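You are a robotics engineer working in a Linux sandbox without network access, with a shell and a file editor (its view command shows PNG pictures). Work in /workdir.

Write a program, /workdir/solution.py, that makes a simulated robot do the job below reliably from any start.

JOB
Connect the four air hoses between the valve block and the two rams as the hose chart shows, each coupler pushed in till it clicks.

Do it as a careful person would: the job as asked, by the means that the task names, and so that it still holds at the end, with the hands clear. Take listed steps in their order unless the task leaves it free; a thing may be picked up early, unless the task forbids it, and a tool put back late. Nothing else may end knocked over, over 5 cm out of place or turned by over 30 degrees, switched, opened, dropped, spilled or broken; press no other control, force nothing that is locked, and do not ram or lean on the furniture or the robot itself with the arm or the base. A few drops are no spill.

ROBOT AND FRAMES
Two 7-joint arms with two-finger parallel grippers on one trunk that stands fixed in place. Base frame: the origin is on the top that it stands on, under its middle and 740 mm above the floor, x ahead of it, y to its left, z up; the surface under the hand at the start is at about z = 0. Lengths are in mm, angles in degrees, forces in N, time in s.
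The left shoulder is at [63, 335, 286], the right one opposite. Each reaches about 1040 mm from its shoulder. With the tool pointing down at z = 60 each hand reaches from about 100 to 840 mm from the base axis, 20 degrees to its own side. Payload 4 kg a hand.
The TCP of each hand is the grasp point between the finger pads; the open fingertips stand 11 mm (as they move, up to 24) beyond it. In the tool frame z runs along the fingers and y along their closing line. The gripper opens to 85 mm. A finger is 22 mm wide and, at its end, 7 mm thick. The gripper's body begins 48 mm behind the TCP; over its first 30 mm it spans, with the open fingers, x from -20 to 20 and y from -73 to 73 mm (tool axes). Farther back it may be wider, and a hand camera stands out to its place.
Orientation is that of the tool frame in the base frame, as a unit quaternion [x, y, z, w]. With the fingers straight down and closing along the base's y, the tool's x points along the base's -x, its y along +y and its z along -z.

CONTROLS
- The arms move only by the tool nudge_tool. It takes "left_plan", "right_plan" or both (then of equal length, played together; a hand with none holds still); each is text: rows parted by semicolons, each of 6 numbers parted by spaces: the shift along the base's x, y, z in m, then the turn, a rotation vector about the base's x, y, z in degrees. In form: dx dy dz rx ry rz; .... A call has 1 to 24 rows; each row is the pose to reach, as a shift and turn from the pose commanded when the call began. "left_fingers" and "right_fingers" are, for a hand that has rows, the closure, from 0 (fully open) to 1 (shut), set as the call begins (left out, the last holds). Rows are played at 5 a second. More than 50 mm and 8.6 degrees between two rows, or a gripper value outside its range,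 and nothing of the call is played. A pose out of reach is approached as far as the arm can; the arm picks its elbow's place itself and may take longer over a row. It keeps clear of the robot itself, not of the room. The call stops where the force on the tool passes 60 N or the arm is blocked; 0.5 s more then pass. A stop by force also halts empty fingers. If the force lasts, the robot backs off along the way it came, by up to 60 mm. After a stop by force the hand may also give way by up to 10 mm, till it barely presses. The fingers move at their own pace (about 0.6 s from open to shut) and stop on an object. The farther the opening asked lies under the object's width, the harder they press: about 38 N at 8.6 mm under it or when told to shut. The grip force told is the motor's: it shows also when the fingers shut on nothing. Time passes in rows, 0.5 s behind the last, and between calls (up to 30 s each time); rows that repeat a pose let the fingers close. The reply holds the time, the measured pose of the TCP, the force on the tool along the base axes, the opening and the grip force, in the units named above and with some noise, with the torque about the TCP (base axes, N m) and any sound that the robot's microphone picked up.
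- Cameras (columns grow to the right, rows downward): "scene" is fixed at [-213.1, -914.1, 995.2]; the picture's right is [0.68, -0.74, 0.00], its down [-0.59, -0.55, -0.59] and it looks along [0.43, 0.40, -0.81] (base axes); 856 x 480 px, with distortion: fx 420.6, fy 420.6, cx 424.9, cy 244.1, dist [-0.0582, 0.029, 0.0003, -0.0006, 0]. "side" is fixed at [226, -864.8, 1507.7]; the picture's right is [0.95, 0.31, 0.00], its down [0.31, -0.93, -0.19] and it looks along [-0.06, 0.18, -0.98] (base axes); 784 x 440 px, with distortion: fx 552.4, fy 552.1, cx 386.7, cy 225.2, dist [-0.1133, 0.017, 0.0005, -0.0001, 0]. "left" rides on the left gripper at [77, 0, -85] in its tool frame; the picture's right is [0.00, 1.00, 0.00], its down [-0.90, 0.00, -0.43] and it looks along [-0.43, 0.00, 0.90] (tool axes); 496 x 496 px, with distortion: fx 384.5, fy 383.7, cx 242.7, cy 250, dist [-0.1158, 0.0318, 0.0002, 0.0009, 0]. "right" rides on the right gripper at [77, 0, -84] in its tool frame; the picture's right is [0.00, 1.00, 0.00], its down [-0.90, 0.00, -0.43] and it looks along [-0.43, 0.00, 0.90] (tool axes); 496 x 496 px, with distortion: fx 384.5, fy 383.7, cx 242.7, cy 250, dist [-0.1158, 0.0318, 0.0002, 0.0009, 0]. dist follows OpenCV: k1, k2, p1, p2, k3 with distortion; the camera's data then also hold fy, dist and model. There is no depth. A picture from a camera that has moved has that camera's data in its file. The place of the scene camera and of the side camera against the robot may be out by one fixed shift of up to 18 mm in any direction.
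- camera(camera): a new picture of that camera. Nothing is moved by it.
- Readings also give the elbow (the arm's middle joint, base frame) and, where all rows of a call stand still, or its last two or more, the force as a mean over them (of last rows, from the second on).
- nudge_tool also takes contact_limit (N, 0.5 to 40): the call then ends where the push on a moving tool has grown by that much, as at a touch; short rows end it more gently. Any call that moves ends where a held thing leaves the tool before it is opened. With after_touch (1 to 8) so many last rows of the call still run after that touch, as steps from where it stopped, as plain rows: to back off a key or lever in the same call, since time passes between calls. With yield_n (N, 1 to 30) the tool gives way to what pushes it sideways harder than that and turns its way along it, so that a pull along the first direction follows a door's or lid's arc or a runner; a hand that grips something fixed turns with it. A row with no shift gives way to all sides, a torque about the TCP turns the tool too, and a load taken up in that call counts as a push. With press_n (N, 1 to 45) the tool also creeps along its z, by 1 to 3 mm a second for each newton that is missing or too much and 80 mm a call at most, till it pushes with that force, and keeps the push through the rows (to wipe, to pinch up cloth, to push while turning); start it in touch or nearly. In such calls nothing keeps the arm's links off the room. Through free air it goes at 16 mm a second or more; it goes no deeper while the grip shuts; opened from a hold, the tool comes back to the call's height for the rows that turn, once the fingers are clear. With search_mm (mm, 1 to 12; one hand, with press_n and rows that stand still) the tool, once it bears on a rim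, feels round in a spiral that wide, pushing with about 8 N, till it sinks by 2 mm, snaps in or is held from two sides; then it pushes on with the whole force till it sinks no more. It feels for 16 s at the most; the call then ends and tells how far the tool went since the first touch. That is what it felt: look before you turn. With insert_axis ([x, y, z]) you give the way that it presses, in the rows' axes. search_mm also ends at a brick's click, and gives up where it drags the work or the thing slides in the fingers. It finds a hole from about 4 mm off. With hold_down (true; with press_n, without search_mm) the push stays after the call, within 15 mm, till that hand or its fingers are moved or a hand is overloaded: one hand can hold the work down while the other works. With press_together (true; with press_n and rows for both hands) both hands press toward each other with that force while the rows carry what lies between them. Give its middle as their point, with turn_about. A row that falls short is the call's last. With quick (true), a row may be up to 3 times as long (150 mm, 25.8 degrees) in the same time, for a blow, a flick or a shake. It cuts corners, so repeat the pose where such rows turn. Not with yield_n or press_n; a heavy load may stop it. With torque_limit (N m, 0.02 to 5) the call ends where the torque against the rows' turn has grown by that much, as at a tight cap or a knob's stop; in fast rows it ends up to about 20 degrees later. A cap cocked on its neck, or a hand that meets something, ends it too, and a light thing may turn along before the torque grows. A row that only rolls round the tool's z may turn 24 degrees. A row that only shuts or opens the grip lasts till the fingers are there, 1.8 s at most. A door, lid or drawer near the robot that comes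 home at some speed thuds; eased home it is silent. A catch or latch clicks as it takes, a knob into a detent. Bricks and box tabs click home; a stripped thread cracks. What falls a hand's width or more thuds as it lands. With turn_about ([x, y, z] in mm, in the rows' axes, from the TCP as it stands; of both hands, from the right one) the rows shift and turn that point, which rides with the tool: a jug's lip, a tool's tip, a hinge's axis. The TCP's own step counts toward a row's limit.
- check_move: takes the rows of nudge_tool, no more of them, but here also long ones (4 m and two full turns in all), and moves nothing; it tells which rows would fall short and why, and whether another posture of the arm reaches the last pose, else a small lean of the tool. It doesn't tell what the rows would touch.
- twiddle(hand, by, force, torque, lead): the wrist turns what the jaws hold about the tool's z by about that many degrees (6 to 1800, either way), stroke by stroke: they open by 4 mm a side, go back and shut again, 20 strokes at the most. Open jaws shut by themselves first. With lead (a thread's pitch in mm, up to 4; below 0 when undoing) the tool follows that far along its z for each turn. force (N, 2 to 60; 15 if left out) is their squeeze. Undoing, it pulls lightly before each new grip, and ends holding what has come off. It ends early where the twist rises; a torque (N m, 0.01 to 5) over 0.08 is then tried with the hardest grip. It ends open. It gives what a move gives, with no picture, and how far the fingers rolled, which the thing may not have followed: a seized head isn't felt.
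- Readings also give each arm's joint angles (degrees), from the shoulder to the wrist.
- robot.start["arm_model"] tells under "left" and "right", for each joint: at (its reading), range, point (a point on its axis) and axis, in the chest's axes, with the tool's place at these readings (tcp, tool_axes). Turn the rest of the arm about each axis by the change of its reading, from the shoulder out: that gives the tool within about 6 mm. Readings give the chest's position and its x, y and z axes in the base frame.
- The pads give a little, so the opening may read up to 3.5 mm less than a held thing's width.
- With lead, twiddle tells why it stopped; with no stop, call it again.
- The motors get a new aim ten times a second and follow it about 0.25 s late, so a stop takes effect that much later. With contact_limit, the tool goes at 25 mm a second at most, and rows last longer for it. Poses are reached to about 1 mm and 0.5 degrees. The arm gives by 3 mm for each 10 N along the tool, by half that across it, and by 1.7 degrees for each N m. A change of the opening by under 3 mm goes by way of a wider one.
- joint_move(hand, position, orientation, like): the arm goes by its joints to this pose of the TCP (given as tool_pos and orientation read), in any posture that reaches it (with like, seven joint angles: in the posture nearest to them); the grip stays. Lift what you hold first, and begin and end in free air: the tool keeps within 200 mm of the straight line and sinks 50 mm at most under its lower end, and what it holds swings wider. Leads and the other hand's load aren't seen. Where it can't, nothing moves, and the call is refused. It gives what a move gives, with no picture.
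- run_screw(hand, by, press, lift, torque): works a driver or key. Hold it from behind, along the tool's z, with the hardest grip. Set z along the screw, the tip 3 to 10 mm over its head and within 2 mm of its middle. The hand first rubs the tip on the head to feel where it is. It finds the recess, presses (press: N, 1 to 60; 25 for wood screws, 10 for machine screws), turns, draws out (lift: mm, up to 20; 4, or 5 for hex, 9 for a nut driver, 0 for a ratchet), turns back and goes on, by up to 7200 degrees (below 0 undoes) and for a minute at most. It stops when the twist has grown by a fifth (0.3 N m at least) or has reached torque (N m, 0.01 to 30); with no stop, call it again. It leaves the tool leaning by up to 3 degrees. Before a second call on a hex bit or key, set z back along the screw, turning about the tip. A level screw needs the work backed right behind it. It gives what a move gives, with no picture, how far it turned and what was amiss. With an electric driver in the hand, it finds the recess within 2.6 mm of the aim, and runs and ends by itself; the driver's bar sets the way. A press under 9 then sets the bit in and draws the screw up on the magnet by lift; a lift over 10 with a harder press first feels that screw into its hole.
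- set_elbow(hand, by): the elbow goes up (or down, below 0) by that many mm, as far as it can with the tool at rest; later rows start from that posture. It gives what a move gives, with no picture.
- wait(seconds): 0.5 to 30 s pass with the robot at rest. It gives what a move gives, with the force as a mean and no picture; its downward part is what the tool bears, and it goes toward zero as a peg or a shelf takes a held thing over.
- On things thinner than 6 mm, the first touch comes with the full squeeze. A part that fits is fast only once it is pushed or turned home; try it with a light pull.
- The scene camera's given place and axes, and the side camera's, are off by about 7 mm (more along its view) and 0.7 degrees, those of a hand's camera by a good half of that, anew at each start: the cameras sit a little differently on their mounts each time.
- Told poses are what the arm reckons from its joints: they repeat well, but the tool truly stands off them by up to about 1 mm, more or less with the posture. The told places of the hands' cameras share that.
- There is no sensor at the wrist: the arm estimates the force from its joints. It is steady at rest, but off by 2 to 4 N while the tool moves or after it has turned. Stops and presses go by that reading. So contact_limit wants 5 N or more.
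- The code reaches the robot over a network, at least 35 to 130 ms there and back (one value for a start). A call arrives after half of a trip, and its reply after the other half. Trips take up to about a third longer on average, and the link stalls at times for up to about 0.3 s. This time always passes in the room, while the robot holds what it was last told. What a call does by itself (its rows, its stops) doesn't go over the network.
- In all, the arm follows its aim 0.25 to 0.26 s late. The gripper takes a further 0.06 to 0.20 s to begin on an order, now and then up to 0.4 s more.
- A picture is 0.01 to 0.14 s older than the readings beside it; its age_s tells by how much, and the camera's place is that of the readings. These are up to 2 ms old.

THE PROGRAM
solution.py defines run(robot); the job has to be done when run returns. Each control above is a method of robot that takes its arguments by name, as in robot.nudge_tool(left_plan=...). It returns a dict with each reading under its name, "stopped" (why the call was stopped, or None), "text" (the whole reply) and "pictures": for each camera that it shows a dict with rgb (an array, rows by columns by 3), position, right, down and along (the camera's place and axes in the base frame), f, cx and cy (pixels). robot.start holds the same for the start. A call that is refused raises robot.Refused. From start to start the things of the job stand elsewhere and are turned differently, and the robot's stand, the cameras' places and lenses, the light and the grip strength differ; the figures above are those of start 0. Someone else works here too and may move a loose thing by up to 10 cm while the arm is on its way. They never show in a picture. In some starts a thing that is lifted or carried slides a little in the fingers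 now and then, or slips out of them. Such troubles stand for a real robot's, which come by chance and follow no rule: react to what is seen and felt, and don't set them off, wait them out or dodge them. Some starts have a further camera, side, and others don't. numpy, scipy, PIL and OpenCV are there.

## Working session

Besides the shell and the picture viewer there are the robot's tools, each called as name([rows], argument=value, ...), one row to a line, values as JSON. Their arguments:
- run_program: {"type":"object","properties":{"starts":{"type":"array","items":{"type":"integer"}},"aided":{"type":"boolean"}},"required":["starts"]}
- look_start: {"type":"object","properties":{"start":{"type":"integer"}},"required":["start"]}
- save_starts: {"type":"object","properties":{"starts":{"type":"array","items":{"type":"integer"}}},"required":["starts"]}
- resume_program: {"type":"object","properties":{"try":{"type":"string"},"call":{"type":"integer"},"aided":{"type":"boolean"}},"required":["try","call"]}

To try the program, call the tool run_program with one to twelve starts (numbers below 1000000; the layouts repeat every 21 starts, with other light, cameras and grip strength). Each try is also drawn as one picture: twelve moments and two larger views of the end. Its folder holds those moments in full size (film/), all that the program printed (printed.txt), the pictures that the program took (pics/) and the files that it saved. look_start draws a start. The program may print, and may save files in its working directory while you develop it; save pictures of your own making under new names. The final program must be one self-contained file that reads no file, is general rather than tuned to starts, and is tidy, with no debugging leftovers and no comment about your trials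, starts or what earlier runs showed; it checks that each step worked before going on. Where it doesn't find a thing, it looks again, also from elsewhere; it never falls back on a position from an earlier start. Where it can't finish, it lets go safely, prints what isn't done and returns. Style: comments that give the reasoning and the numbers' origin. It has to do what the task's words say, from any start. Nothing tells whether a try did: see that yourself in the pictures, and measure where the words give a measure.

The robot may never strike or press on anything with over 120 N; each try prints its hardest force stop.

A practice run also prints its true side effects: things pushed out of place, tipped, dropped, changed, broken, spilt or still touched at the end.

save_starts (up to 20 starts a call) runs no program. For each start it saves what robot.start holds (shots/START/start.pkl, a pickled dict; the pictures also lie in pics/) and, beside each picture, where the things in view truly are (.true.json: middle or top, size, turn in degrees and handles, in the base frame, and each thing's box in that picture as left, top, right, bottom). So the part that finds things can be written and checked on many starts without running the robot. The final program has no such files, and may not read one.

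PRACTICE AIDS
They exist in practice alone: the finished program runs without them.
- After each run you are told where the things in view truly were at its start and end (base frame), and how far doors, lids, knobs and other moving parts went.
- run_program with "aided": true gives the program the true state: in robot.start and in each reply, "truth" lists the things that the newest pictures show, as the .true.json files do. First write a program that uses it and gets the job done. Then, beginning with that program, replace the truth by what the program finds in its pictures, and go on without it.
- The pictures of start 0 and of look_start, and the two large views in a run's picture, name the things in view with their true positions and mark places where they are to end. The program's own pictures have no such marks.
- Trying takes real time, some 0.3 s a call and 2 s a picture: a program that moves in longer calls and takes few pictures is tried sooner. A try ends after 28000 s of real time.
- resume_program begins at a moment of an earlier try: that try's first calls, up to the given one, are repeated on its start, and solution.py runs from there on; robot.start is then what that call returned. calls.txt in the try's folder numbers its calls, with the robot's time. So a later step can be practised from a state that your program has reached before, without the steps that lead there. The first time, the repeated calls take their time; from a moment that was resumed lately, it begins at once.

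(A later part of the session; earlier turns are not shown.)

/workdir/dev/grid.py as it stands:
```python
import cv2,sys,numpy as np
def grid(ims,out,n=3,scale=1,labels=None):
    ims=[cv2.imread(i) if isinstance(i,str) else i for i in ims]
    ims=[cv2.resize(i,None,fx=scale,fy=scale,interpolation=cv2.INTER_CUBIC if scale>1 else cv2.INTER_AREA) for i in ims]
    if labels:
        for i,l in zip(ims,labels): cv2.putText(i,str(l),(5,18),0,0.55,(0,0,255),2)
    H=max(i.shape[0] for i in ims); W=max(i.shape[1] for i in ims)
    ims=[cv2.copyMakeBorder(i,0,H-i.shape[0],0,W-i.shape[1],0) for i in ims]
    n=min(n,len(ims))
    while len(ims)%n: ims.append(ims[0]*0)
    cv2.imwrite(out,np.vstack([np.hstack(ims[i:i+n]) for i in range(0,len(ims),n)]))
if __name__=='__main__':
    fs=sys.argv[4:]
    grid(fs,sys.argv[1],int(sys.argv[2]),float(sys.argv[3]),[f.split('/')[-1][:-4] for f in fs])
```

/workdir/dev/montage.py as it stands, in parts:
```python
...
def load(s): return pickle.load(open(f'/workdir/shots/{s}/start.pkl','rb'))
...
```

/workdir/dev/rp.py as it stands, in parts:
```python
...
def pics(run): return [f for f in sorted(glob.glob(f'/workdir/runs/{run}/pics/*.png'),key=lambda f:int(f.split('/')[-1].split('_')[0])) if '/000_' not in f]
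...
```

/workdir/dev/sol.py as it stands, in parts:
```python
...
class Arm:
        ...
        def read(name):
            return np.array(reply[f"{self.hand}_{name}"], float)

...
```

```bash
cd /workdir; python3 - <<'EOF'
import sys; sys.path.insert(0,'dev')
import pickle,glob
t=pickle.load(open('runs/013_start9/truth_081.pkl','rb')); print(t[0])
for f in sorted(glob.glob('runs/013_start9/truth_*.pkl'))[:48]:
    n=int(f[-7:-4])
    if 100<n<170:
        t=pickle.load(open(f,'rb'))
        print(n,[[v for k,v in x.items() if k!='name'][0] for x in t if 'orange' in str(x.get('name'))])
EOF
sed -n '176,211p' runs/013_start9/log.txt | grep -v camera | cut -c1-130; ls runs/013_start9/pics | grep png | sed -n 20,45p | tr '\n' ' '
```

```text
{'name': 'blue air hose', 'centre': [228.0, -329.0, 4.0], 'corners': [[280.0, -481.0, 8.0], [280.0, -481.0, 8.0], [171.0, -179.0, 8.0], [171.0, -179.0, 8.0]], 'top_z': 8.0}
103 [[-66.0, -730.0, -33.0], [-132.0, -751.0, -185.0], [88.0, -673.0, 10.0]]
105 [[-66.0, -730.0, -33.0], [-130.0, -749.0, -185.0], [88.0, -673.0, 10.0]]
107 [[-66.0, -730.0, -33.0], [-130.0, -749.0, -185.0], [88.0, -673.0, 10.0]]
109 [[-66.0, -730.0, -33.0], [-130.0, -749.0, -185.0], [88.0, -673.0, 10.0]]
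112 [[-66.0, -730.0, -33.0], [-130.0, -749.0, -185.0], [88.0, -673.0, 10.0]]
114 [[-66.0, -730.0, -33.0], [-130.0, -749.0, -185.0], [88.0, -673.0, 10.0]]
116 [[-66.0, -730.0, -33.0], [-130.0, -749.0, -185.0], [88.0, -673.0, 10.0]]
118 [[-66.0, -730.0, -33.0], [-130.0, -749.0, -185.0], [88.0, -673.0, 10.0]]
120 [[-66.0, -730.0, -33.0], [-130.0, -749.0, -185.0], [88.0, -673.0, 10.0]]
122 [[-66.0, -730.0, -33.0], [-130.0, -749.0, -185.0], [88.0, -673.0, 10.0]]
124 [[-66.0, -730.0, -33.0], [-130.0, -749.0, -185.0], [88.0, -673.0, 10.0]]
127 [[-66.0, -730.0, -33.0], [-130.0, -749.0, -185.0], [88.0, -673.0, 10.0]]
129 [[-66.0, -730.0, -33.0], [-130.0, -749.0, -185.0], [88.0, -673.0, 10.0]]
141 [[-231.0, -788.0, -735.0], [-82.0, -703.0, -732.0], [-408.0, -755.0, -732.0]]
150 [[-231.0, -788.0, -735.0], [-82.0, -703.0, -732.0], [-408.0, -755.0, -732.0]]
152 [[-231.0, -788.0, -735.0], [-82.0, -703.0, -732.0], [-408.0, -755.0, -732.0]]
154 [[-231.0, -788.0, -735.0], [-82.0, -703.0, -732.0], [-408.0, -755.0, -732.0]]
156 [[-231.0, -788.0, -735.0], [-82.0, -703.0, -732.0], [-408.0, -755.0, -732.0]]
158 [[-231.0, -788.0, -735.0], [-82.0, -703.0, -732.0], [-408.0, -755.0, -732.0]]
160 [[-231.0, -788.0, -735.0], [-82.0, -703.0, -732.0], [-408.0, -755.0, -732.0]]
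162 [[-231.0, -788.0, -735.0], [-82.0, -703.0, -732.0], [-408.0, -755.0, -732.0]]
164 [[-231.0, -788.0, -735.0], [-82.0, -703.0, -732.0], [-408.0, -755.0, -732.0]]
168 [[-231.0, -788.0, -735.0], [-82.0, -703.0, -732.0], [-408.0, -755.0, -732.0]]
  #133 nudge r t=343 real=2.2/611 p=[  97.8 -852.1   25. ] F=[-1.3 -1.4  0.5] w=15.6 q=[ -67   51   32   91  -34   48 -142] dq=0  
  #134 nudge r t=344 real=3.5/614 p=[  98.  -852.   110.7] F=[-0.4 -0.6 -0.1] w=15.6 q=[ -64   44   37   88  -30   59 -146] dq=0  
  #135 joint r t=346 real=5.5/620 p=[  97.  -837.6  303.3] F=[ 0.4 -1.8 -1.3] w=15.6 q=[ -62   31   42   71  -21   85 -153] dq=2  
  #136 joint r t=348 real=5.2/625 p=[ 100.3 -813.3  423.8] F=[ 1.1 -1.5 -1.9] w=15.6 q=[ -70   26   30   54  -13  103 -154] dq=1  
  #137 joint r t=354 real=12.9/638 p=[ 181.7 -505.   423.2] F=[ 6.1 -2.9 -6.8] w=15.6 q=[-53 -14   2  97   0  97 -57] dq=2  
  #138 joint r t=356 real=6.3/644 p=[ 225.2 -341.1  281.1] F=[ 5.6 -2.2 -5.6] w=15.6 q=[-30 -20 -17 126  -6  73 -89] dq=0  
  #139 joint r t=359 real=6.5/651 p=[ 248.1 -292.2  182.8] F=[ 5.9 -0.4 -4.4] w=15.6 q=[ -73  -33  -61  139  -28   54 -116] dq=2  
  #140 joint r t=361 real=6.0/657 p=[ 267.2 -263.   115.9] F=[ 1.9 -2.2 -4.2] w=15.6 q=[ -89  -48  -89  135  -40   54 -153] dq=5  
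held [ 0.  0.  0. -0. -0.  0.] -> [ 0.1  0.  -0.1 -0.  -0.6  0. ] 0.05261943120253556
  #142 nudge r t=363 real=3.1/662 p=[ 278.1 -263.1   55.7] F=[ 1.1 -1.5 -3.1] w=15.6 q=[ -98  -53 -103  138  -54   44 -145] dq=0  
  #143 nudge r t=365 real=4.3/666 p=[ 301.2 -263.3   56. ] F=[-16.9   1.5   3.5] w=15.6 q=[-102  -54 -104  134  -53   46 -145] dq=
  #144 nudge r t=366 real=3.9/670 p=[ 299.8 -263.1   55.7] F=[ 9.  -2.4 -8.7] w=15.6 q=[-101  -54 -103  135  -54   45 -145] dq=0  
pull 5.399398525882563 8.999541091187874 heard: snap
  #145 nudge r t=367 real=1.6/671 p=[ 299.9 -263.1   55.9] F=[ 0.2 -2.4 -5. ] w=15.6 q=[-101  -54 -103  134  -54   46 -145] dq=0  
  #146 nudge r t=369 real=2.1/673 p=[ 300.4 -262.9   56.1] F=[ 1.1 -0.3 -1.6] w=27.5 q=[-101  -54 -103  134  -53   46 -145] dq=0  
  #147 nudge r t=370 real=1.1/674 p=[ 299.9 -241.9  123.5] F=[-0.3  0.  -0.5] w=27.5 q=[ -91  -50  -90  128  -40   58 -156] dq=0  
green hose: connected to dose ram A
  #148 nudge r t=371 real=1.1/676 p=[ 299.9 -242.1  123.4] F=[-0.5 -0.3 -0.3] w=85.2 q=[ -91  -50  -90  128  -40   58 -156] dq=0  
  #149 joint r t=375 real=2.8/679 p=[ 180.4 -169.5  347.3] F=[ 4.6 -0.5 -0.6] w=85.2 q=[ -69  -37  -57  106  -26  111 -163] dq=2  
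  #151 joint r t=378 real=3.1/683 p=[ 179.9 -500.7  416.7] F=[ 3.2  0.1 -0.2] w=85.2 q=[ -69   -6  -24   94    9  103 -134] dq=2  
  #153 joint r t=382 real=2.9/688 p=[ 180.5 -830.1  346.5] F=[ 2.9 -1.4  1.9] w=85.2 q=[ -74   34  -14   56   22   98 -116] dq=5  
  #155 joint r t=384 real=2.5/693 p=[  80.1 -939.5  347. ] F=[ 2.9 -0.4 -0.2] w=85.2 q=[-82  49  -9  27  23 107 -97] dq=2  
  #157 joint r t=388 real=3.6/699 p=[  80.3 -649.8  417.3] F=[4.6 0.3 1.5] w=85.2 q=[ -73    3   -1   85   15   96 -107] dq=2  
  #159 joint r t=391 real=2.7/703 p=[  -7.2 -349.4  417.9] F=[ 2.7 -0.5  0.2] w=85.2 q=[-101  -39    8  108    9  110  -69] dq=1  
  #161 joint r t=397 real=6.2/711 p=[ -7.4 -60.  418.3] F=[ 1.8 -0.2  0.7] w=85.2 q=[-146  -42   51   93   32  109   22] dq=3  
  #163 joint r t=404 real=6.1/719 p=[300.4 -79.6 417.2] F=[0.4 0.4 1.4] w=85.2 q=[-170  -14  147   74   -3  105  136] dq=3  
  #165 joint_move REFUSED it found no way there; nothing moved {'hand': 'right', 'position': [-55.98963663073366, -38.365337498102
073_right.png 075_right.png 086_right.png 096_right.png 099_right.png 101_right.png 105_right.png 107_right.png 126_right.png 129_right.png 131_right.png 134_right.png 137_right.png 139_right.png 142_right.png 144_right.png 146_right.png 148_right.png 150_right.png 
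```

```bash
cd /workdir; grep -h 'held' runs/013_start*/log.txt | awk -F'->' '{print $2}' | tr -d '[]' | awk '{if ($1>1.8||$1<-2.6||$7>0.075) print}'; grep -h 'coupler:' runs/013_start*/log.txt | sort | uniq -c; ls runs/013_start2/pics | grep png | sed -n 5,9p;  ls runs/013_start10/pics | grep png | sed -n 4,9p; python3 dev/grid.py view/a.png 3 0.85 $(ls runs/013_start2/pics/*right.png | sed -n 2,4p) $(ls runs/013_start10/pics/*right.png | sed -n 2,4p) && echo ok
```

```text
  4.   0.   0.  -0.1  2.1  0.  0.19477668138625123
  -6.3  -0.   -1.5   0.1 -24.3   0.  0.058896135266275323

  2.4  0.1 -0.  -0.1 -1.2  0.  0.07595162970609562
      2 green coupler: another hose lies in the fingers' way
      1 green coupler: the coupler is not in the fingers
      1 orange coupler: a move was refused (it found no way there; nothing moved)
      2 orange coupler: another hose lies in the fingers' way
006_right.png
009_right.png
011_right.png
013_right.png
016_right.png
000_side.png
006_right.png
009_right.png
011_right.png
013_right.png
016_right.png
ok
```

View /workdir/view/a.png

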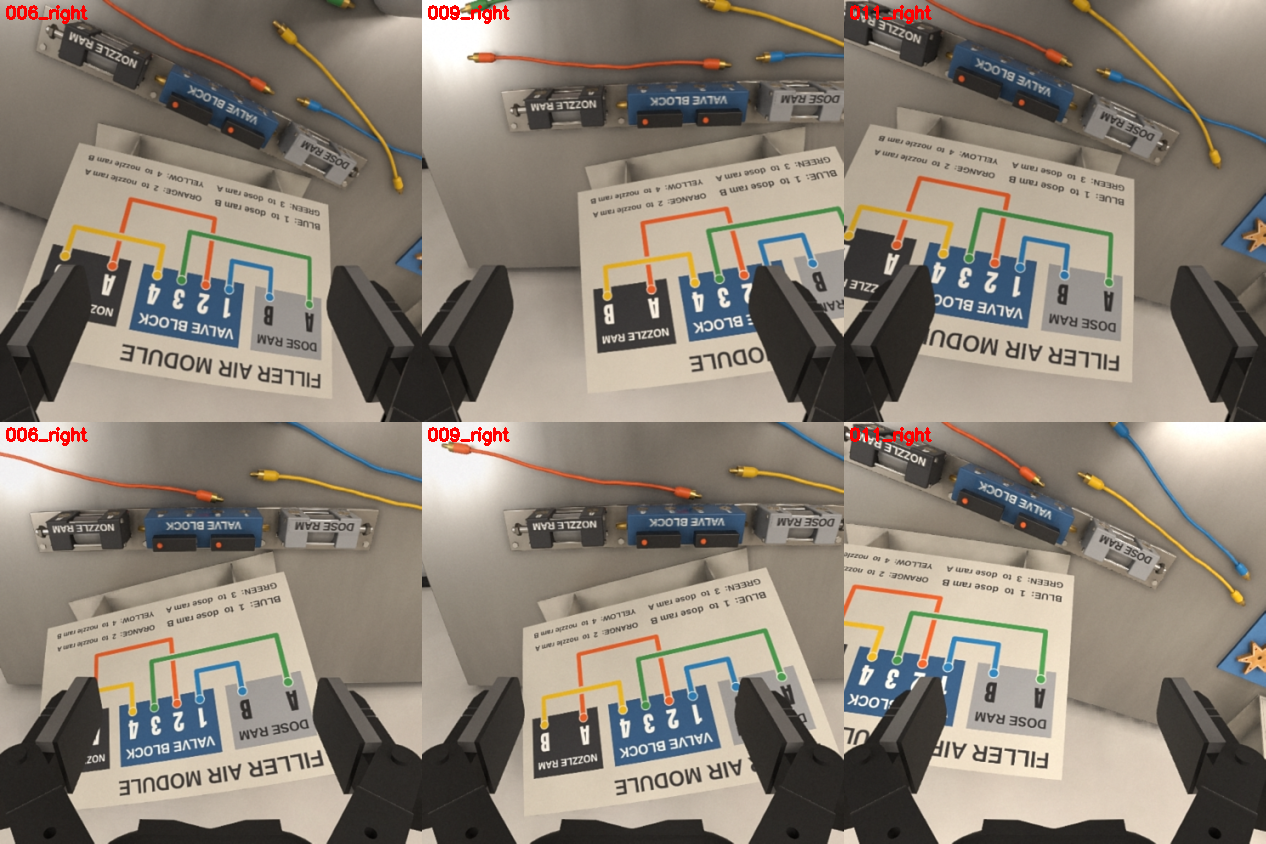

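```bash
cd /workdir; grep -v '^  #' runs/013_start3/log.txt | grep -v '^   ' | cut -c1-150 | sed -n '3,100p'; grep -c . runs/013_start3/log.txt; grep -n 'not in the fingers' runs/013_start*/log.txt
```

```text
measured [206.9   0.    8.   94.8  -0.    0. ] guess [206.1   1.9   8.   94.4   0.    0. ]
taken 0 5 0 [ 0.  0.  0. -0. -0.  0.] way yaws [94. 95. 95. 95. 95. 95. 65. 65. 65.  0.  0.  0.  0.]
held [ 0.  0.  0. -0. -0.  0.] -> [ 0.7  0.1 -0.1 -0.1 -0.6  0. ] 0.06701323735014818
pull 5.994940537519752 9.301919056408984 heard: snap
yellow hose: connected to valve 4
measured [  59.4 -768.1    8.   248.4   -0.     0. ] guess [  57.2 -769.2    8.   244.2    0.     0. ]
taken 0 7 0 [ 0.  0.  0. -0. -0.  0.] way yaws [-115. -111. -111. -111.  -45.    0.    0.    0.    0.]
held [ 0.  0.  0. -0. -0.  0.] -> [ 1.6  0.1 -0.  -0.1 -0.1  0. ] 0.05903171412929689
pull 5.3796010397938705 9.203036783295204 heard: snap
yellow hose: connected to nozzle ram B
measured [283.8 -70.3  10.9  91.1  -0.3   0. ] guess [283.4 -72.2   8.   89.9   0.    0. ]
taken 0 2 0 [-0.  -0.  -0.3  0.   5.   0. ] way yaws [ 90.  91.  91.  91.  91.  91. -85. -85. -85.   0.   0.   0.   0.]
held [-0.  -0.  -0.3  0.   5.   0. ] -> [-1.8  0.1 -0.4 -0.2  3.1  0. ] 0.04257018703135883
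pull 4.016686844670003 4.7013783344154625 heard: snap
blue hose: connected to valve 1
measured [ 141.5 -132.4    8.    90.5   -0.     0. ] guess [ 140.8 -134.5    8.    89.5    0.     0. ]
taken 0 1 0 [ 0.   0.  -3.4 -0.8  5.1 -9. ] way yaws [90. 91. 91. 91. 37.  1.  1.  1.  1.]
held [ 0.   0.  -3.4 -0.8  5.1 -9. ] -> [ 0.8  0.1 -3.5 -0.8  4.1  0. ] 0.03569685063230373
pull 4.729286669095463 8.694938042569184 heard: snap
blue hose: connected to dose ram B
measured [ 236.7 -895.2    8.   270.7   -0.     0. ] guess [ 235.1 -897.7    8.   271.5    0.     0. ]
taken 0 3 9 [ 0.  0.  0. -0. -0.  0.] way yaws [-88. -89. -89. -89. -89. -89.  65.  65.  65.   0.   0.   0.   0.]
held [ 0.  0.  0. -0. -0.  0.] -> [ 0.6  0.1  0.  -0.1  1.5  0. ] 0.03654948805179925
pull 5.34026426328699 8.894657928104904 heard: snap
orange hose: connected to valve 2
measured [ 161.3 -851.1    8.   266.4   -0.     0. ] guess [ 160.  -852.1    8.   266.6    0.     0. ]
taken 0 4 0 [ 0.  0.  0. -0. -0.  0.] way yaws [-93. -93. -93. -93. -93. -93. -85. -85. -85.   0.   0.   0.   0.]
held [ 0.  0.  0. -0. -0.  0.] -> [ 0.2  0.1 -0.1 -0.2 -0.7  0. ] 0.04705077110280157
pull 5.637508333640421 8.70499407329687 heard: snap
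green hose: connected to valve 3
measured [ 243.5 -689.1    8.   300.5   -0.     0. ] guess [ 241.8 -689.8    8.   303.2    0.     0. ]
taken 23 6 0 [ 0.  0.  0. -0. -0.  0.] way yaws [-57. -59. -59. -59. -24.   0.   0.   0.   0.]
orange coupler: another hose lies in the fingers' way
measured [ 243.4 -689.1    8.   300.3    0.     0. ] guess [ 240.  -688.6    8.   302.8    0.     0. ]
taken 22 6 0 [ 0.  0.  0. -0. -0.  0.] way yaws [-57. -60. -60. -60. -24.   0.   0.   0.   0.]
orange coupler: another hose lies in the fingers' way
measured [ 206.5 -302.2   17.6  329.8   -7.9    0. ] guess [ 209.2 -302.7    8.   315.6    0.     0. ]
taken 77 None 0 [ 0.  -0.  -4.2  0.  20.   0. ] way yaws [ -44.  -30.  -30.  -30.  -78. -125. -125. -125. -125.]
green coupler: another hose lies in the fingers' way
measured [ 206.4 -302.1   17.8  330.    -7.6    0. ] guess [ 207.  -301.8    8.   318.     0.     0. ]
taken 78 None 0 [-0.   0.  -4.1 -0.  20.   0. ] way yaws [ -42.  -30.  -30.  -30.  -77. -125. -125. -125. -125.]
green coupler: another hose lies in the fingers' way
no coupler can be taken
no coupler can be taken
345
runs/013_start6/log.txt:179:green coupler: the coupler is not in the fingers
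```

```bash
cd /workdir; sed -n '165,182p' runs/013_start6/log.txt | cut -c1-150; grep -n 'camera' runs/013_start3/log.txt | awk '{print $2}' | tr '\n' ' ' | tail -c 260; echo; ls runs/013_start3/pics/*right.png | tail -32 | sed 's#.*/##' | tr '\n' ' '; F=($(ls runs/013_start3/pics/*right.png)); n=${#F[@]}; python3 dev/grid.py view/a.png 3 0.85 ${F[$((n-31))]} ${F[$((n-30))]} ${F[$((n-29))]} ${F[$((n-8))]} ${F[$((n-7))]} ${F[$((n-2))]} && echo ok
```

```text
  #120 nudge l t=292 real=1.5/590 p=[577.7  26.7  25.4] F=[ 0.1 -0.9  0.4] w=27.2 q=[-134  -56 -140   86  -59   49 -103] dq=0  
  #121 nudge l t=294 real=1.7/592 p=[577.5  26.9  26.5] F=[-0.2 -0.4  0.2] w=15.6 q=[-134  -56 -140   86  -59   49 -103] dq=0  
  #122 nudge l t=295 real=5.0/597 p=[567.   44.2 108.9] F=[ 2.7 -0.7 -1.1] w=15.6 q=[-132  -48 -134   87  -53   56 -106] dq=0  
  #123 joint l t=301 real=12.2/609 p=[373.8  86.4 114.4] F=[ 0.   0.9 -0.9] w=15.6 q=[-132  -36 -148  102  -30   62  -17] dq=3  
  #124 joint l t=304 real=7.5/617 p=[216.2 164.4 118.4] F=[ 0.2 -1.6 -0.4] w=15.6 q=[-100  -25 -131  128  -20   51   28] dq=6  
  #125 camera left 1.3s
held [ -1.9   0.   -1.4   0.  -14.    0. ] -> [ -6.3  -0.   -1.5   0.1 -24.3   0. ] 0.058896135266275323
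  #126 nudge l t=306 real=3.6/623 p=[207.  173.1  59.2] F=[1.9 0.1 1. ] w=15.6 q=[-107  -40 -137  125  -27   52   35] dq=0  
  #127 nudge l t=308 real=3.9/627 p=[206.3 175.2  61.4] F=[ 2.1 -1.2 -0.2] w=15.6 q=[-107  -38 -137  127  -27   49   36] dq=0 stopped in row 1 (left h
  #128 nudge l t=308 real=1.7/628 p=[206.9 174.7  59.6] F=[ 3.8 -4.  -1.6] w=15.6 q=[-107  -40 -137  126  -26   51   35] dq=0  
  #129 nudge l t=315 real=16.2/644 p=[204.5 180.9  61.9] F=[ 0.2  1.  -1.4] w=0.0 q=[-107  -40 -136  126  -26   52   36] dq=0 stopped in row 2 (left h
  #130 nudge l t=317 real=1.4/646 p=[195.9 185.   59.5] F=[ 0.6 -0.2 -1.5] w=0.0 q=[-106  -39 -136  128  -27   50   36] dq=0  
  #131 nudge l t=318 real=2.5/648 p=[195.9 185.   59.4] F=[ 0.4 -0.2 -1.5] w=26.9 q=[-106  -39 -136  128  -27   50   36] dq=0  
  #132 nudge l t=320 real=1.5/650 p=[216.5 164.6 123.3] F=[-0.7  0.3 -1.3] w=26.9 q=[-102  -33 -131  120  -19   63   29] dq=0  
green coupler: the coupler is not in the fingers
  #133 nudge l t=321 real=1.3/651 p=[216.2 164.1 123.5] F=[-0.5 -0.4 -1. ] w=85.2 q=[-102  -33 -131  120  -19   63   29] dq=0  
  #134 joint l t=324 real=2.7/654 p=[268.7 -26.5 418.3] F=[ 1.1  0.8 -1.5] w=85.2 q=[ -86  -16 -127   73  -13   93    1] dq=4  
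  #135 camera left 1.4s
#54 #57 #59 #68 #77 #79 #81 #83 #85 #98 #107 #109 #111 #114 #116 #124 #133 #135 #137 #139 #141 #153 #162 #164 #166 #168 #170 #184 #193 #195 #197 #200 #202 #206 #208 #210 #213 #215 #219 #221 #223 #225 #227 #231 #233 #235 #237 #239 #243 #245 #247 #250 #252 #254 
194_right.png 196_right.png 198_right.png 201_right.png 203_right.png 218_right.png 228_right.png 230_right.png 232_right.png 235_right.png 237_right.png 242_right.png 244_right.png 246_right.png 249_right.png 251_right.png 255_right.png 258_right.png 260_right.png 262_right.png 264_right.png 269_right.png 271_right.png 273_right.png 276_right.png 278_right.png 282_right.png 284_right.png 286_right.png 289_right.png 292_right.png 294_right.png ok
```

View /workdir/view/a.png

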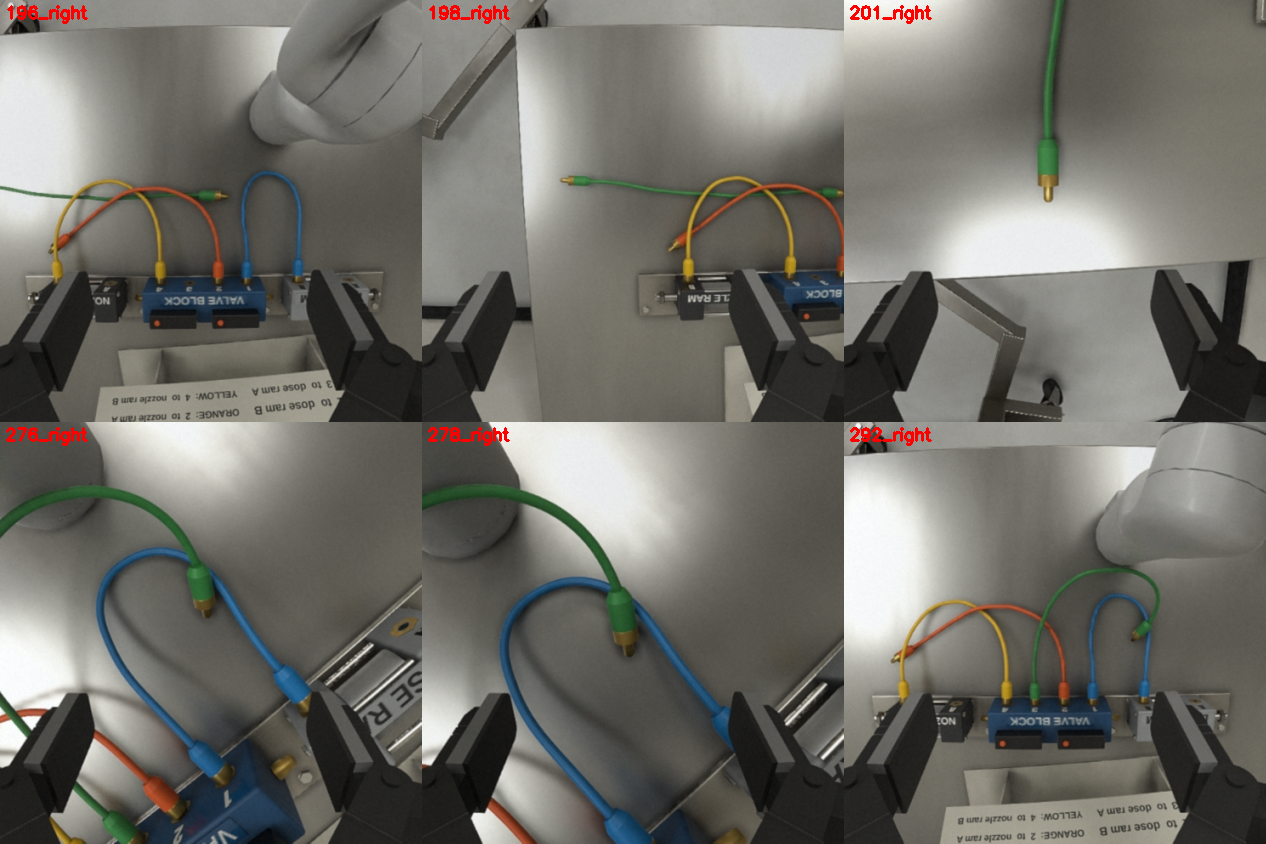

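```bash
cd /workdir; grep '#12[79] ' runs/013_start6/log.txt | cut -c120-400; sed -n '180,215p' runs/013_start6/log.txt | grep -v '^  #' | cut -c1-170; grep -n -B12 -A3 '0.19477' runs/013_start*/log.txt | cut -c1-175; ls runs/013_start6/pics/*left.png | sed 's#.*/##' | tr '\n' ' '
```

```text
] dq=0 stopped in row 1 (left hand): the force on the tool changed by as much as was asked; the commanded pose now lies on the row's line, as far along as the tool got stopped in row 1 (left hand): the force on the tool changed by as much as was asked; the commanded pose now lies 
] dq=0 stopped in row 2 (left hand): the held thing left the tool; the commanded pose is now the measured one the left tool went since the first touch: [-2.1, 6.0, 2.3] | stopped in row 2 (left hand): the held thing left the tool; the commanded pose is now the measured one
   blue [-230.6   -7.9    8. ] -110 crowded 0.00 order 18.3 (np.float64(6.5), 2, np.int64(0), array([ 0.,  0.,  0., -0., -0.,  0.]))
   yellow [-177.5   -9.2    8. ] -83 crowded 0.00 order 20.7 (np.float64(6.3), 7, np.int64(0), array([ 0.,  0.,  0., -0., -0.,  0.]))
   yellow [-207.5  364.9    8. ] 89 crowded 0.00 order 20.7 (np.float64(6.6), 5, np.int64(0), array([ 0.,  0.,  0., -0., -0.,  0.]))
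   blue [-111.6  320.9    8. ] 69 crowded 0.00 order 18.3 (np.float64(6.5), 1, np.int64(17), array([ 0.,  0.,  0., -0., -0.,  0.]))
   green [-46.1 251.9   8. ] 46 crowded 0.00 order 10.5 (np.float64(5.0), 0, np.int64(0), array([ -1.9,  -0. ,  -1.4,  -0. , -14. ,   0. ]))
measured [196.3 157.2   8.  181.3  -0.    0. ] guess [195.6 156.6   8.  180.9   0.    0. ]
taken 0 0 0 [ -1.9   0.   -1.4  -0.  -14.    0. ] way yaws [46. 46. 46. 46. 18.  0.  0.  0.  0.]
held [ -1.9   0.   -1.4  -0.  -14.    0. ] -> [ -2.3  -0.1  -1.4   0.  -15.5   0. ] 0.04391121451271028
pull 6.2039315493700276 8.267850603081605 heard: snap
green hose: connected to dose ram A
runs/013_start1/log.txt-158-  #115 joint r t=292 real=2.0/609 p=[ 201.9 -711.2  110.3] F=[3.4 4.2 0.6] w=85.3 q=[ -53   29   24  111  -17   43 -154] dq=1  
runs/013_start1/log.txt-159-  #116 camera right 1.7s
runs/013_start1/log.txt-160-measured [ 203.2 -711.4    8.   303.     0.     0. ] guess [ 202.2 -711.     8.   300.3    0.     0. ]
runs/013_start1/log.txt-161-taken 4 6 0 [ 0.  0.  0. -0. -0.  0.] way yaws [-60. -57. -57. -57. -23.   0.   0.   0.   0.]
runs/013_start1/log.txt-162-  #117 nudge r t=297 real=3.9/620 p=[ 203.  -711.5  109.9] F=[3.7 4.3 0.2] w=27.7 q=[ -53   29   23  111  -16   43 -152] dq=0  
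runs/013_start1/log.txt-163-  #118 nudge r t=298 real=1.6/622 p=[ 203.2 -711.3   44.8] F=[2.9 4.5 0.7] w=27.7 q=[ -56   37   20  114  -22   33 -147] dq=0  
runs/013_start1/log.txt-164-  #119 nudge r t=299 real=3.0/625 p=[ 203.3 -710.8   24.5] F=[ 0.7  0.8 -0.2] w=27.7 q=[ -57   40   18  114  -24   30 -145] dq=0  
runs/013_start1/log.txt-165-  #120 nudge r t=301 real=4.9/630 p=[ 203.  -711.7   25.6] F=[-0.3  1.3  2. ] w=15.5 q=[ -57   40   18  114  -24   30 -145] dq=0  
runs/013_start1/log.txt-166-  #121 nudge r t=302 real=5.1/635 p=[ 203.  -711.3  109.9] F=[-0.3  1.9 -1.8] w=15.5 q=[ -52   30   24  111  -17   43 -151] dq=0  
runs/013_start1/log.txt-167-  #122 joint r t=304 real=7.1/642 p=[ 230.7 -712.9  114.6] F=[-2.8 -1.3 -1. ] w=15.5 q=[ -56   29   14  108  -10   44 -128] dq=2  
runs/013_start1/log.txt-168-  #123 joint r t=306 real=3.6/646 p=[ 265.  -648.4  115.2] F=[-5.  -7.7 -7.1] w=15.5 q=[ -47   25   14  116   -9   40 -114] dq=0  
runs/013_start1/log.txt-169-  #124 camera right 1.4s
runs/013_start1/log.txt:170:held [ 0.  0.  0. -0. -0.  0.] -> [ 4.   0.   0.  -0.1  2.1  0. ] 0.19477668138625123
runs/013_start1/log.txt-171-  #125 nudge r t=308 real=5.4/653 p=[ 274.1 -646.9   57.4] F=[-3.9 -2.7 -0.8] w=15.5 q=[ -46   33   13  117  -11   32 -114] dq=0  
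runs/013_start1/log.txt-172-  #126 nudge r t=310 real=6.0/659 p=[ 296.5 -647.8   58.1] F=[-15.   -1.3   4.8] w=15.5 q=[ -42   35   14  114  -11   35 -118] dq=0  heard: snap
runs/013_start1/log.txt-173-  #127 nudge r t=311 real=4.0/663 p=[ 295.1 -648.3   57.4] F=[ 8.1 -2.2 -1.9] w=15.5 q=[ -43   34   14  115  -11   33 -116] dq=0  
000_left.png 007_left.png 009_left.png 012_left.png 014_left.png 016_left.png 019_left.png 023_left.png 025_left.png 028_left.png 031_left.png 033_left.png 049_left.png 060_left.png 062_left.png 065_left.png 068_left.png 070_left.png 080_left.png 091_left.png 093_left.png 095_left.png 098_left.png 100_left.png 114_left.png 124_left.png 126_left.png 128_left.png 131_left.png 133_left.png 135_left.png 137_left.png 140_left.png 142_left.png 151_left.png 162_left.png 164_left.png 166_left.png 169_left.png 171_left.png 179_left.png 189_left.png 191_left.png 193_left.png 196_left.png 198_left.png 211_left.png 220_left.png 223_left.png 225_left.png 227_left.png 229_left.png 239_left.png 249_left.png 251_left.png 253_left.png 255_left.png 257_left.png 269_left.png 279_left.png 281_left.png 283_left.png 285_left.png 287_left.png 296_left.png 
```

```bash
cd /workdir; ls runs/013_start1/pics/*right.png | sed 's#.*/##' | sed -n 28,36p | tr '\n' ' '; grep -c camera runs/013_start1/log.txt; python3 - <<'EOF'
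import sys; sys.path.insert(0,'dev')
import pickle,re,rp,numpy as np,sol
from grid import grid
np.set_printoptions(precision=1,suppress=True)
def at(run,n):
    calls=[int(m) for m in re.findall(r'#(\d+) camera',open(f'runs/{run}/log.txt').read())]
    return rp.pics(run)[calls.index(n)]
fs=[at('013_start6',125),at('013_start6',117),at('013_start1',124),at('013_start1',116)]
print(fs)
for x in pickle.load(open('runs/013_start6/truth_125.pkl','rb')):
    if 'green' in x['name']: print(x)
grid(fs,'view/a.png',2,1.2)
EOF
```

```text
137_right.png 140_right.png 143_right.png 151_right.png 161_right.png 163_right.png 166_right.png 168_right.png 170_right.png 54
['/workdir/runs/013_start6/pics/151_left.png', '/workdir/runs/013_start6/pics/142_left.png', '/workdir/runs/013_start1/pics/151_right.png', '/workdir/runs/013_start1/pics/143_right.png']
{'name': 'green air hose', 'centre': [353.0, 211.0, 59.0], 'corners': [[414.0, 289.0, 35.0], [381.0, 359.0, 40.0], [222.0, 158.0, 95.0], [300.0, 133.0, 81.0]], 'top_z': 96.0}
{'name': 'green coupler', 'centre': [364.0, 375.0, 40.0], 'size': [16.0, 16.0, 47.0], 'yaw': 47.0, 'tilt': 90, 'foot_top_z': [31.0, 49.0]}
{'name': 'green coupler', 'centre': [205.0, 174.0, 92.0], 'size': [16.0, 16.0, 47.0], 'yaw': 153.0, 'tilt': 83, 'foot_top_z': [80.0, 103.0]}
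```

View /workdir/view/a.png

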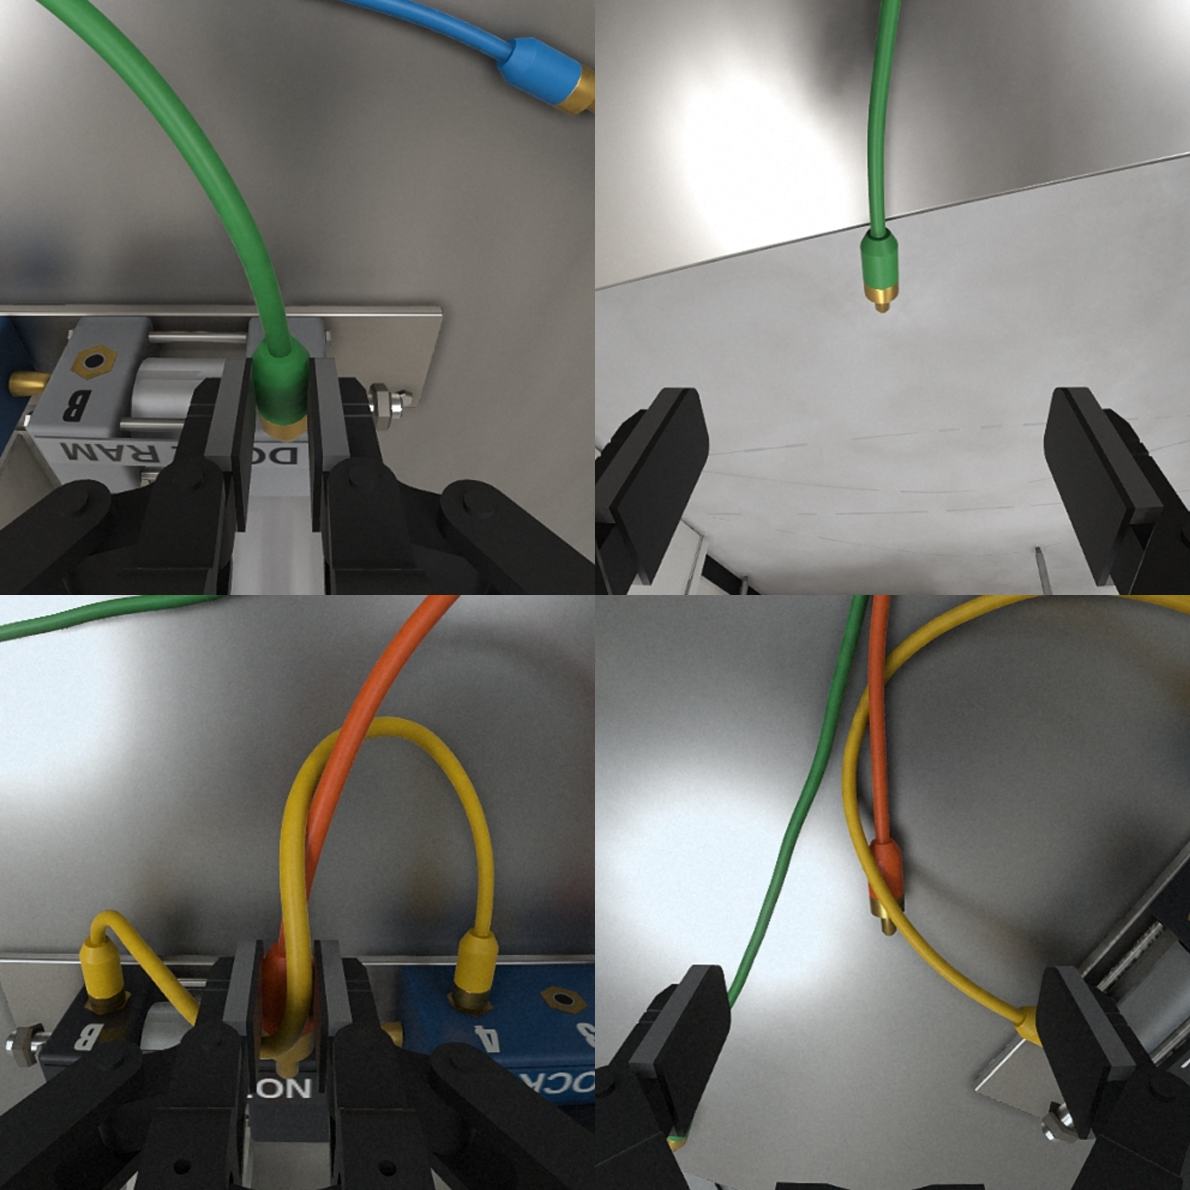

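```bash
cd /workdir; grep -v '^  #' runs/013_start7/log.txt | grep -n 'blue\|None 0' | cut -c1-150 | head -24; for r in 1 3 5 6 7 9 12; do grep -v '^  #' runs/013_start$r/log.txt | python3 -c "
import sys,re
L=sys.stdin.read().split('\n')
for i,l in enumerate(L):
    m=re.match(r'taken \d+ (\d) (\S+) .*way yaws \[(.*)\]',l)
    if m:
        y=[float(v) for v in m[3].split()]
        if len(y)>10:
            for j in range(i,min(i+5,len(L))):
                c=re.match(r'(\w+) hose: connected',L[j])
                if c:
                    t=[x for x in L[j+1:j+9] if x.startswith('   '+c[1])]
                    print($r,c[1],'port',m[1],'from',y[1],'lay',y[-5],t[0][:40] if t else '')
"; done
```

```text
4:   blue [-150.8  317.1    8. ] 109 crowded 0.00 order 17.5 None
7:   blue [-36.  -11.3   8. ] -71 crowded 0.05 order 17.5 None
16:   blue [-152.5  329.7    8. ] 112 crowded 0.00 order 17.5 None
22:   blue [-35.9   1.6   8. ] -73 crowded 0.00 order 17.5 None
28:   blue [-152.3  329.7    8. ] 112 crowded 0.00 order 17.5 None
33:   blue [-36.    2.2   8. ] -74 crowded 0.00 order 17.5 None
40:   blue [-151.9  329.8    8. ] 112 crowded 0.00 order 17.3 None
43:   blue [-37.    4.2   8. ] -72 crowded 0.19 order 17.3 None
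49:   blue [-152.5  329.7    8. ] 112 crowded 0.00 order 17.5 None
52:   blue [-36.9   4.6   8. ] -74 crowded 0.14 order 17.5 None
58:   blue [-152.5  329.6    8. ] 112 crowded 0.00 order 17.5 None
60:   blue [-34.4  -0.1   8. ] -70 crowded 0.13 order 17.5 None
62:taken 0 None 0 [-0.  -0.  -2.9  0.  20.   0. ] way yaws [-137. -137. -137. -137. -125. -113. -113. -113. -113.]
63:   blue [-152.7  329.7    8. ] 112 crowded 0.00 order 17.5 None
65:   blue [-35.2   0.2   8. ] -71 crowded 0.14 order 17.5 None
71:   blue [-152.4  329.7    8. ] 112 crowded 0.00 order 17.5 None
72:   blue [-35.   -0.3   8. ] -74 crowded 0.12 order 17.5 None
74:   blue [-152.6  329.8    8. ] 112 crowded 0.00 order 17.5 None
75:   blue [-35.5  -0.1   8. ] -75 crowded 0.57 order 17.5 None
77:   blue [-152.4  329.7    8. ] 113 crowded 0.00 order 17.5 None
78:   blue [-35.5   0.1   8. ] -74 crowded 0.56 order 17.5 None
80:   blue [-152.4  329.7    8. ] 112 crowded 0.00 order 17.5 None
81:   blue [-35.8  -0.6   8. ] -76 crowded 0.47 order 17.5 None
83:   blue [-152.2  329.8    8. ] 112 crowded 0.00 order 17.5 None
1 yellow port 5 from 79.0 lay 65.0    yellow [-233.  -335.2    8. ] -104 cr
1 orange port 3 from -94.0 lay 65.0    orange [-116.5 -211.5    8. ] -60 cro
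1 blue port 1 from 99.0 lay 65.0    blue [-238.   -91.9    8. ] -106 crow
1 green port 0 from -82.0 lay 75.0    green [-209.9  -65.9    8. ] -89 crow
3 yellow port 5 from 95.0 lay 65.0    yellow [-262.1 -320.1    8. ] -116 cr
3 blue port 2 from 91.0 lay -85.0    blue [-180.4  314.8    8. ] 90 crowde
3 orange port 3 from -89.0 lay 65.0    orange [ -62.5 -239.9    8. ] -51 cro
3 green port 4 from -93.0 lay -85.0    green [-115.   145.7    8. ] -39 crow
5 orange port 3 from -99.0 lay 65.0    orange [-208.4 -232.8    8. ] -96 cro
5 yellow port 5 from 108.0 lay 55.0    yellow [-270.7 -310.6    8. ] -114 cr
5 blue port 1 from 67.0 lay 65.0    blue [-243.   -94.1    8. ] -110 crow
5 green port 0 from -89.0 lay 75.0    green [-206.3  -68.8    8. ] -93 crow
6 orange port 6 from -96.0 lay -65.0    orange [-261.1  102.9    8. ] 109 cro
6 green port 4 from 78.0 lay -55.0    green [-414.    76.2    8. ] 166 crow
6 blue port 2 from -110.0 lay -55.0    blue [-234.6  308.9    8. ] 105 crowd
6 yellow port 7 from -83.0 lay -65.0    yellow [-212.2   44.9    8. ] 91 crow
7 yellow port 5 from 78.0 lay 55.0    yellow [-265.  -313.6    8. ] -112 cr
7 orange port 3 from 96.0 lay 75.0    orange [-158.7 -261.     8. ] -79 cro
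7 green port 0 from -74.0 lay 65.0    green [-364.8   48.6    8. ] -137 cro
9 yellow port 5 from 73.0 lay 55.0    yellow [-266.6 -316.     8. ] -111 cr
9 green port 0 from -75.0 lay 75.0 
12 orange port 3 from 95.0 lay 65.0    orange [-220.8 -247.1    8. ] -99 cro
12 yellow port 5 from 94.0 lay 75.0    yellow [-194.5 -345.8    8. ] -90 cro
12 blue port 1 from 94.0 lay 65.0    blue [-225.2  -99.7    8. ] -103 crow
12 green port 4 from -78.0 lay -75.0    green [-365.2  175.1    8. ] 136 crow
```

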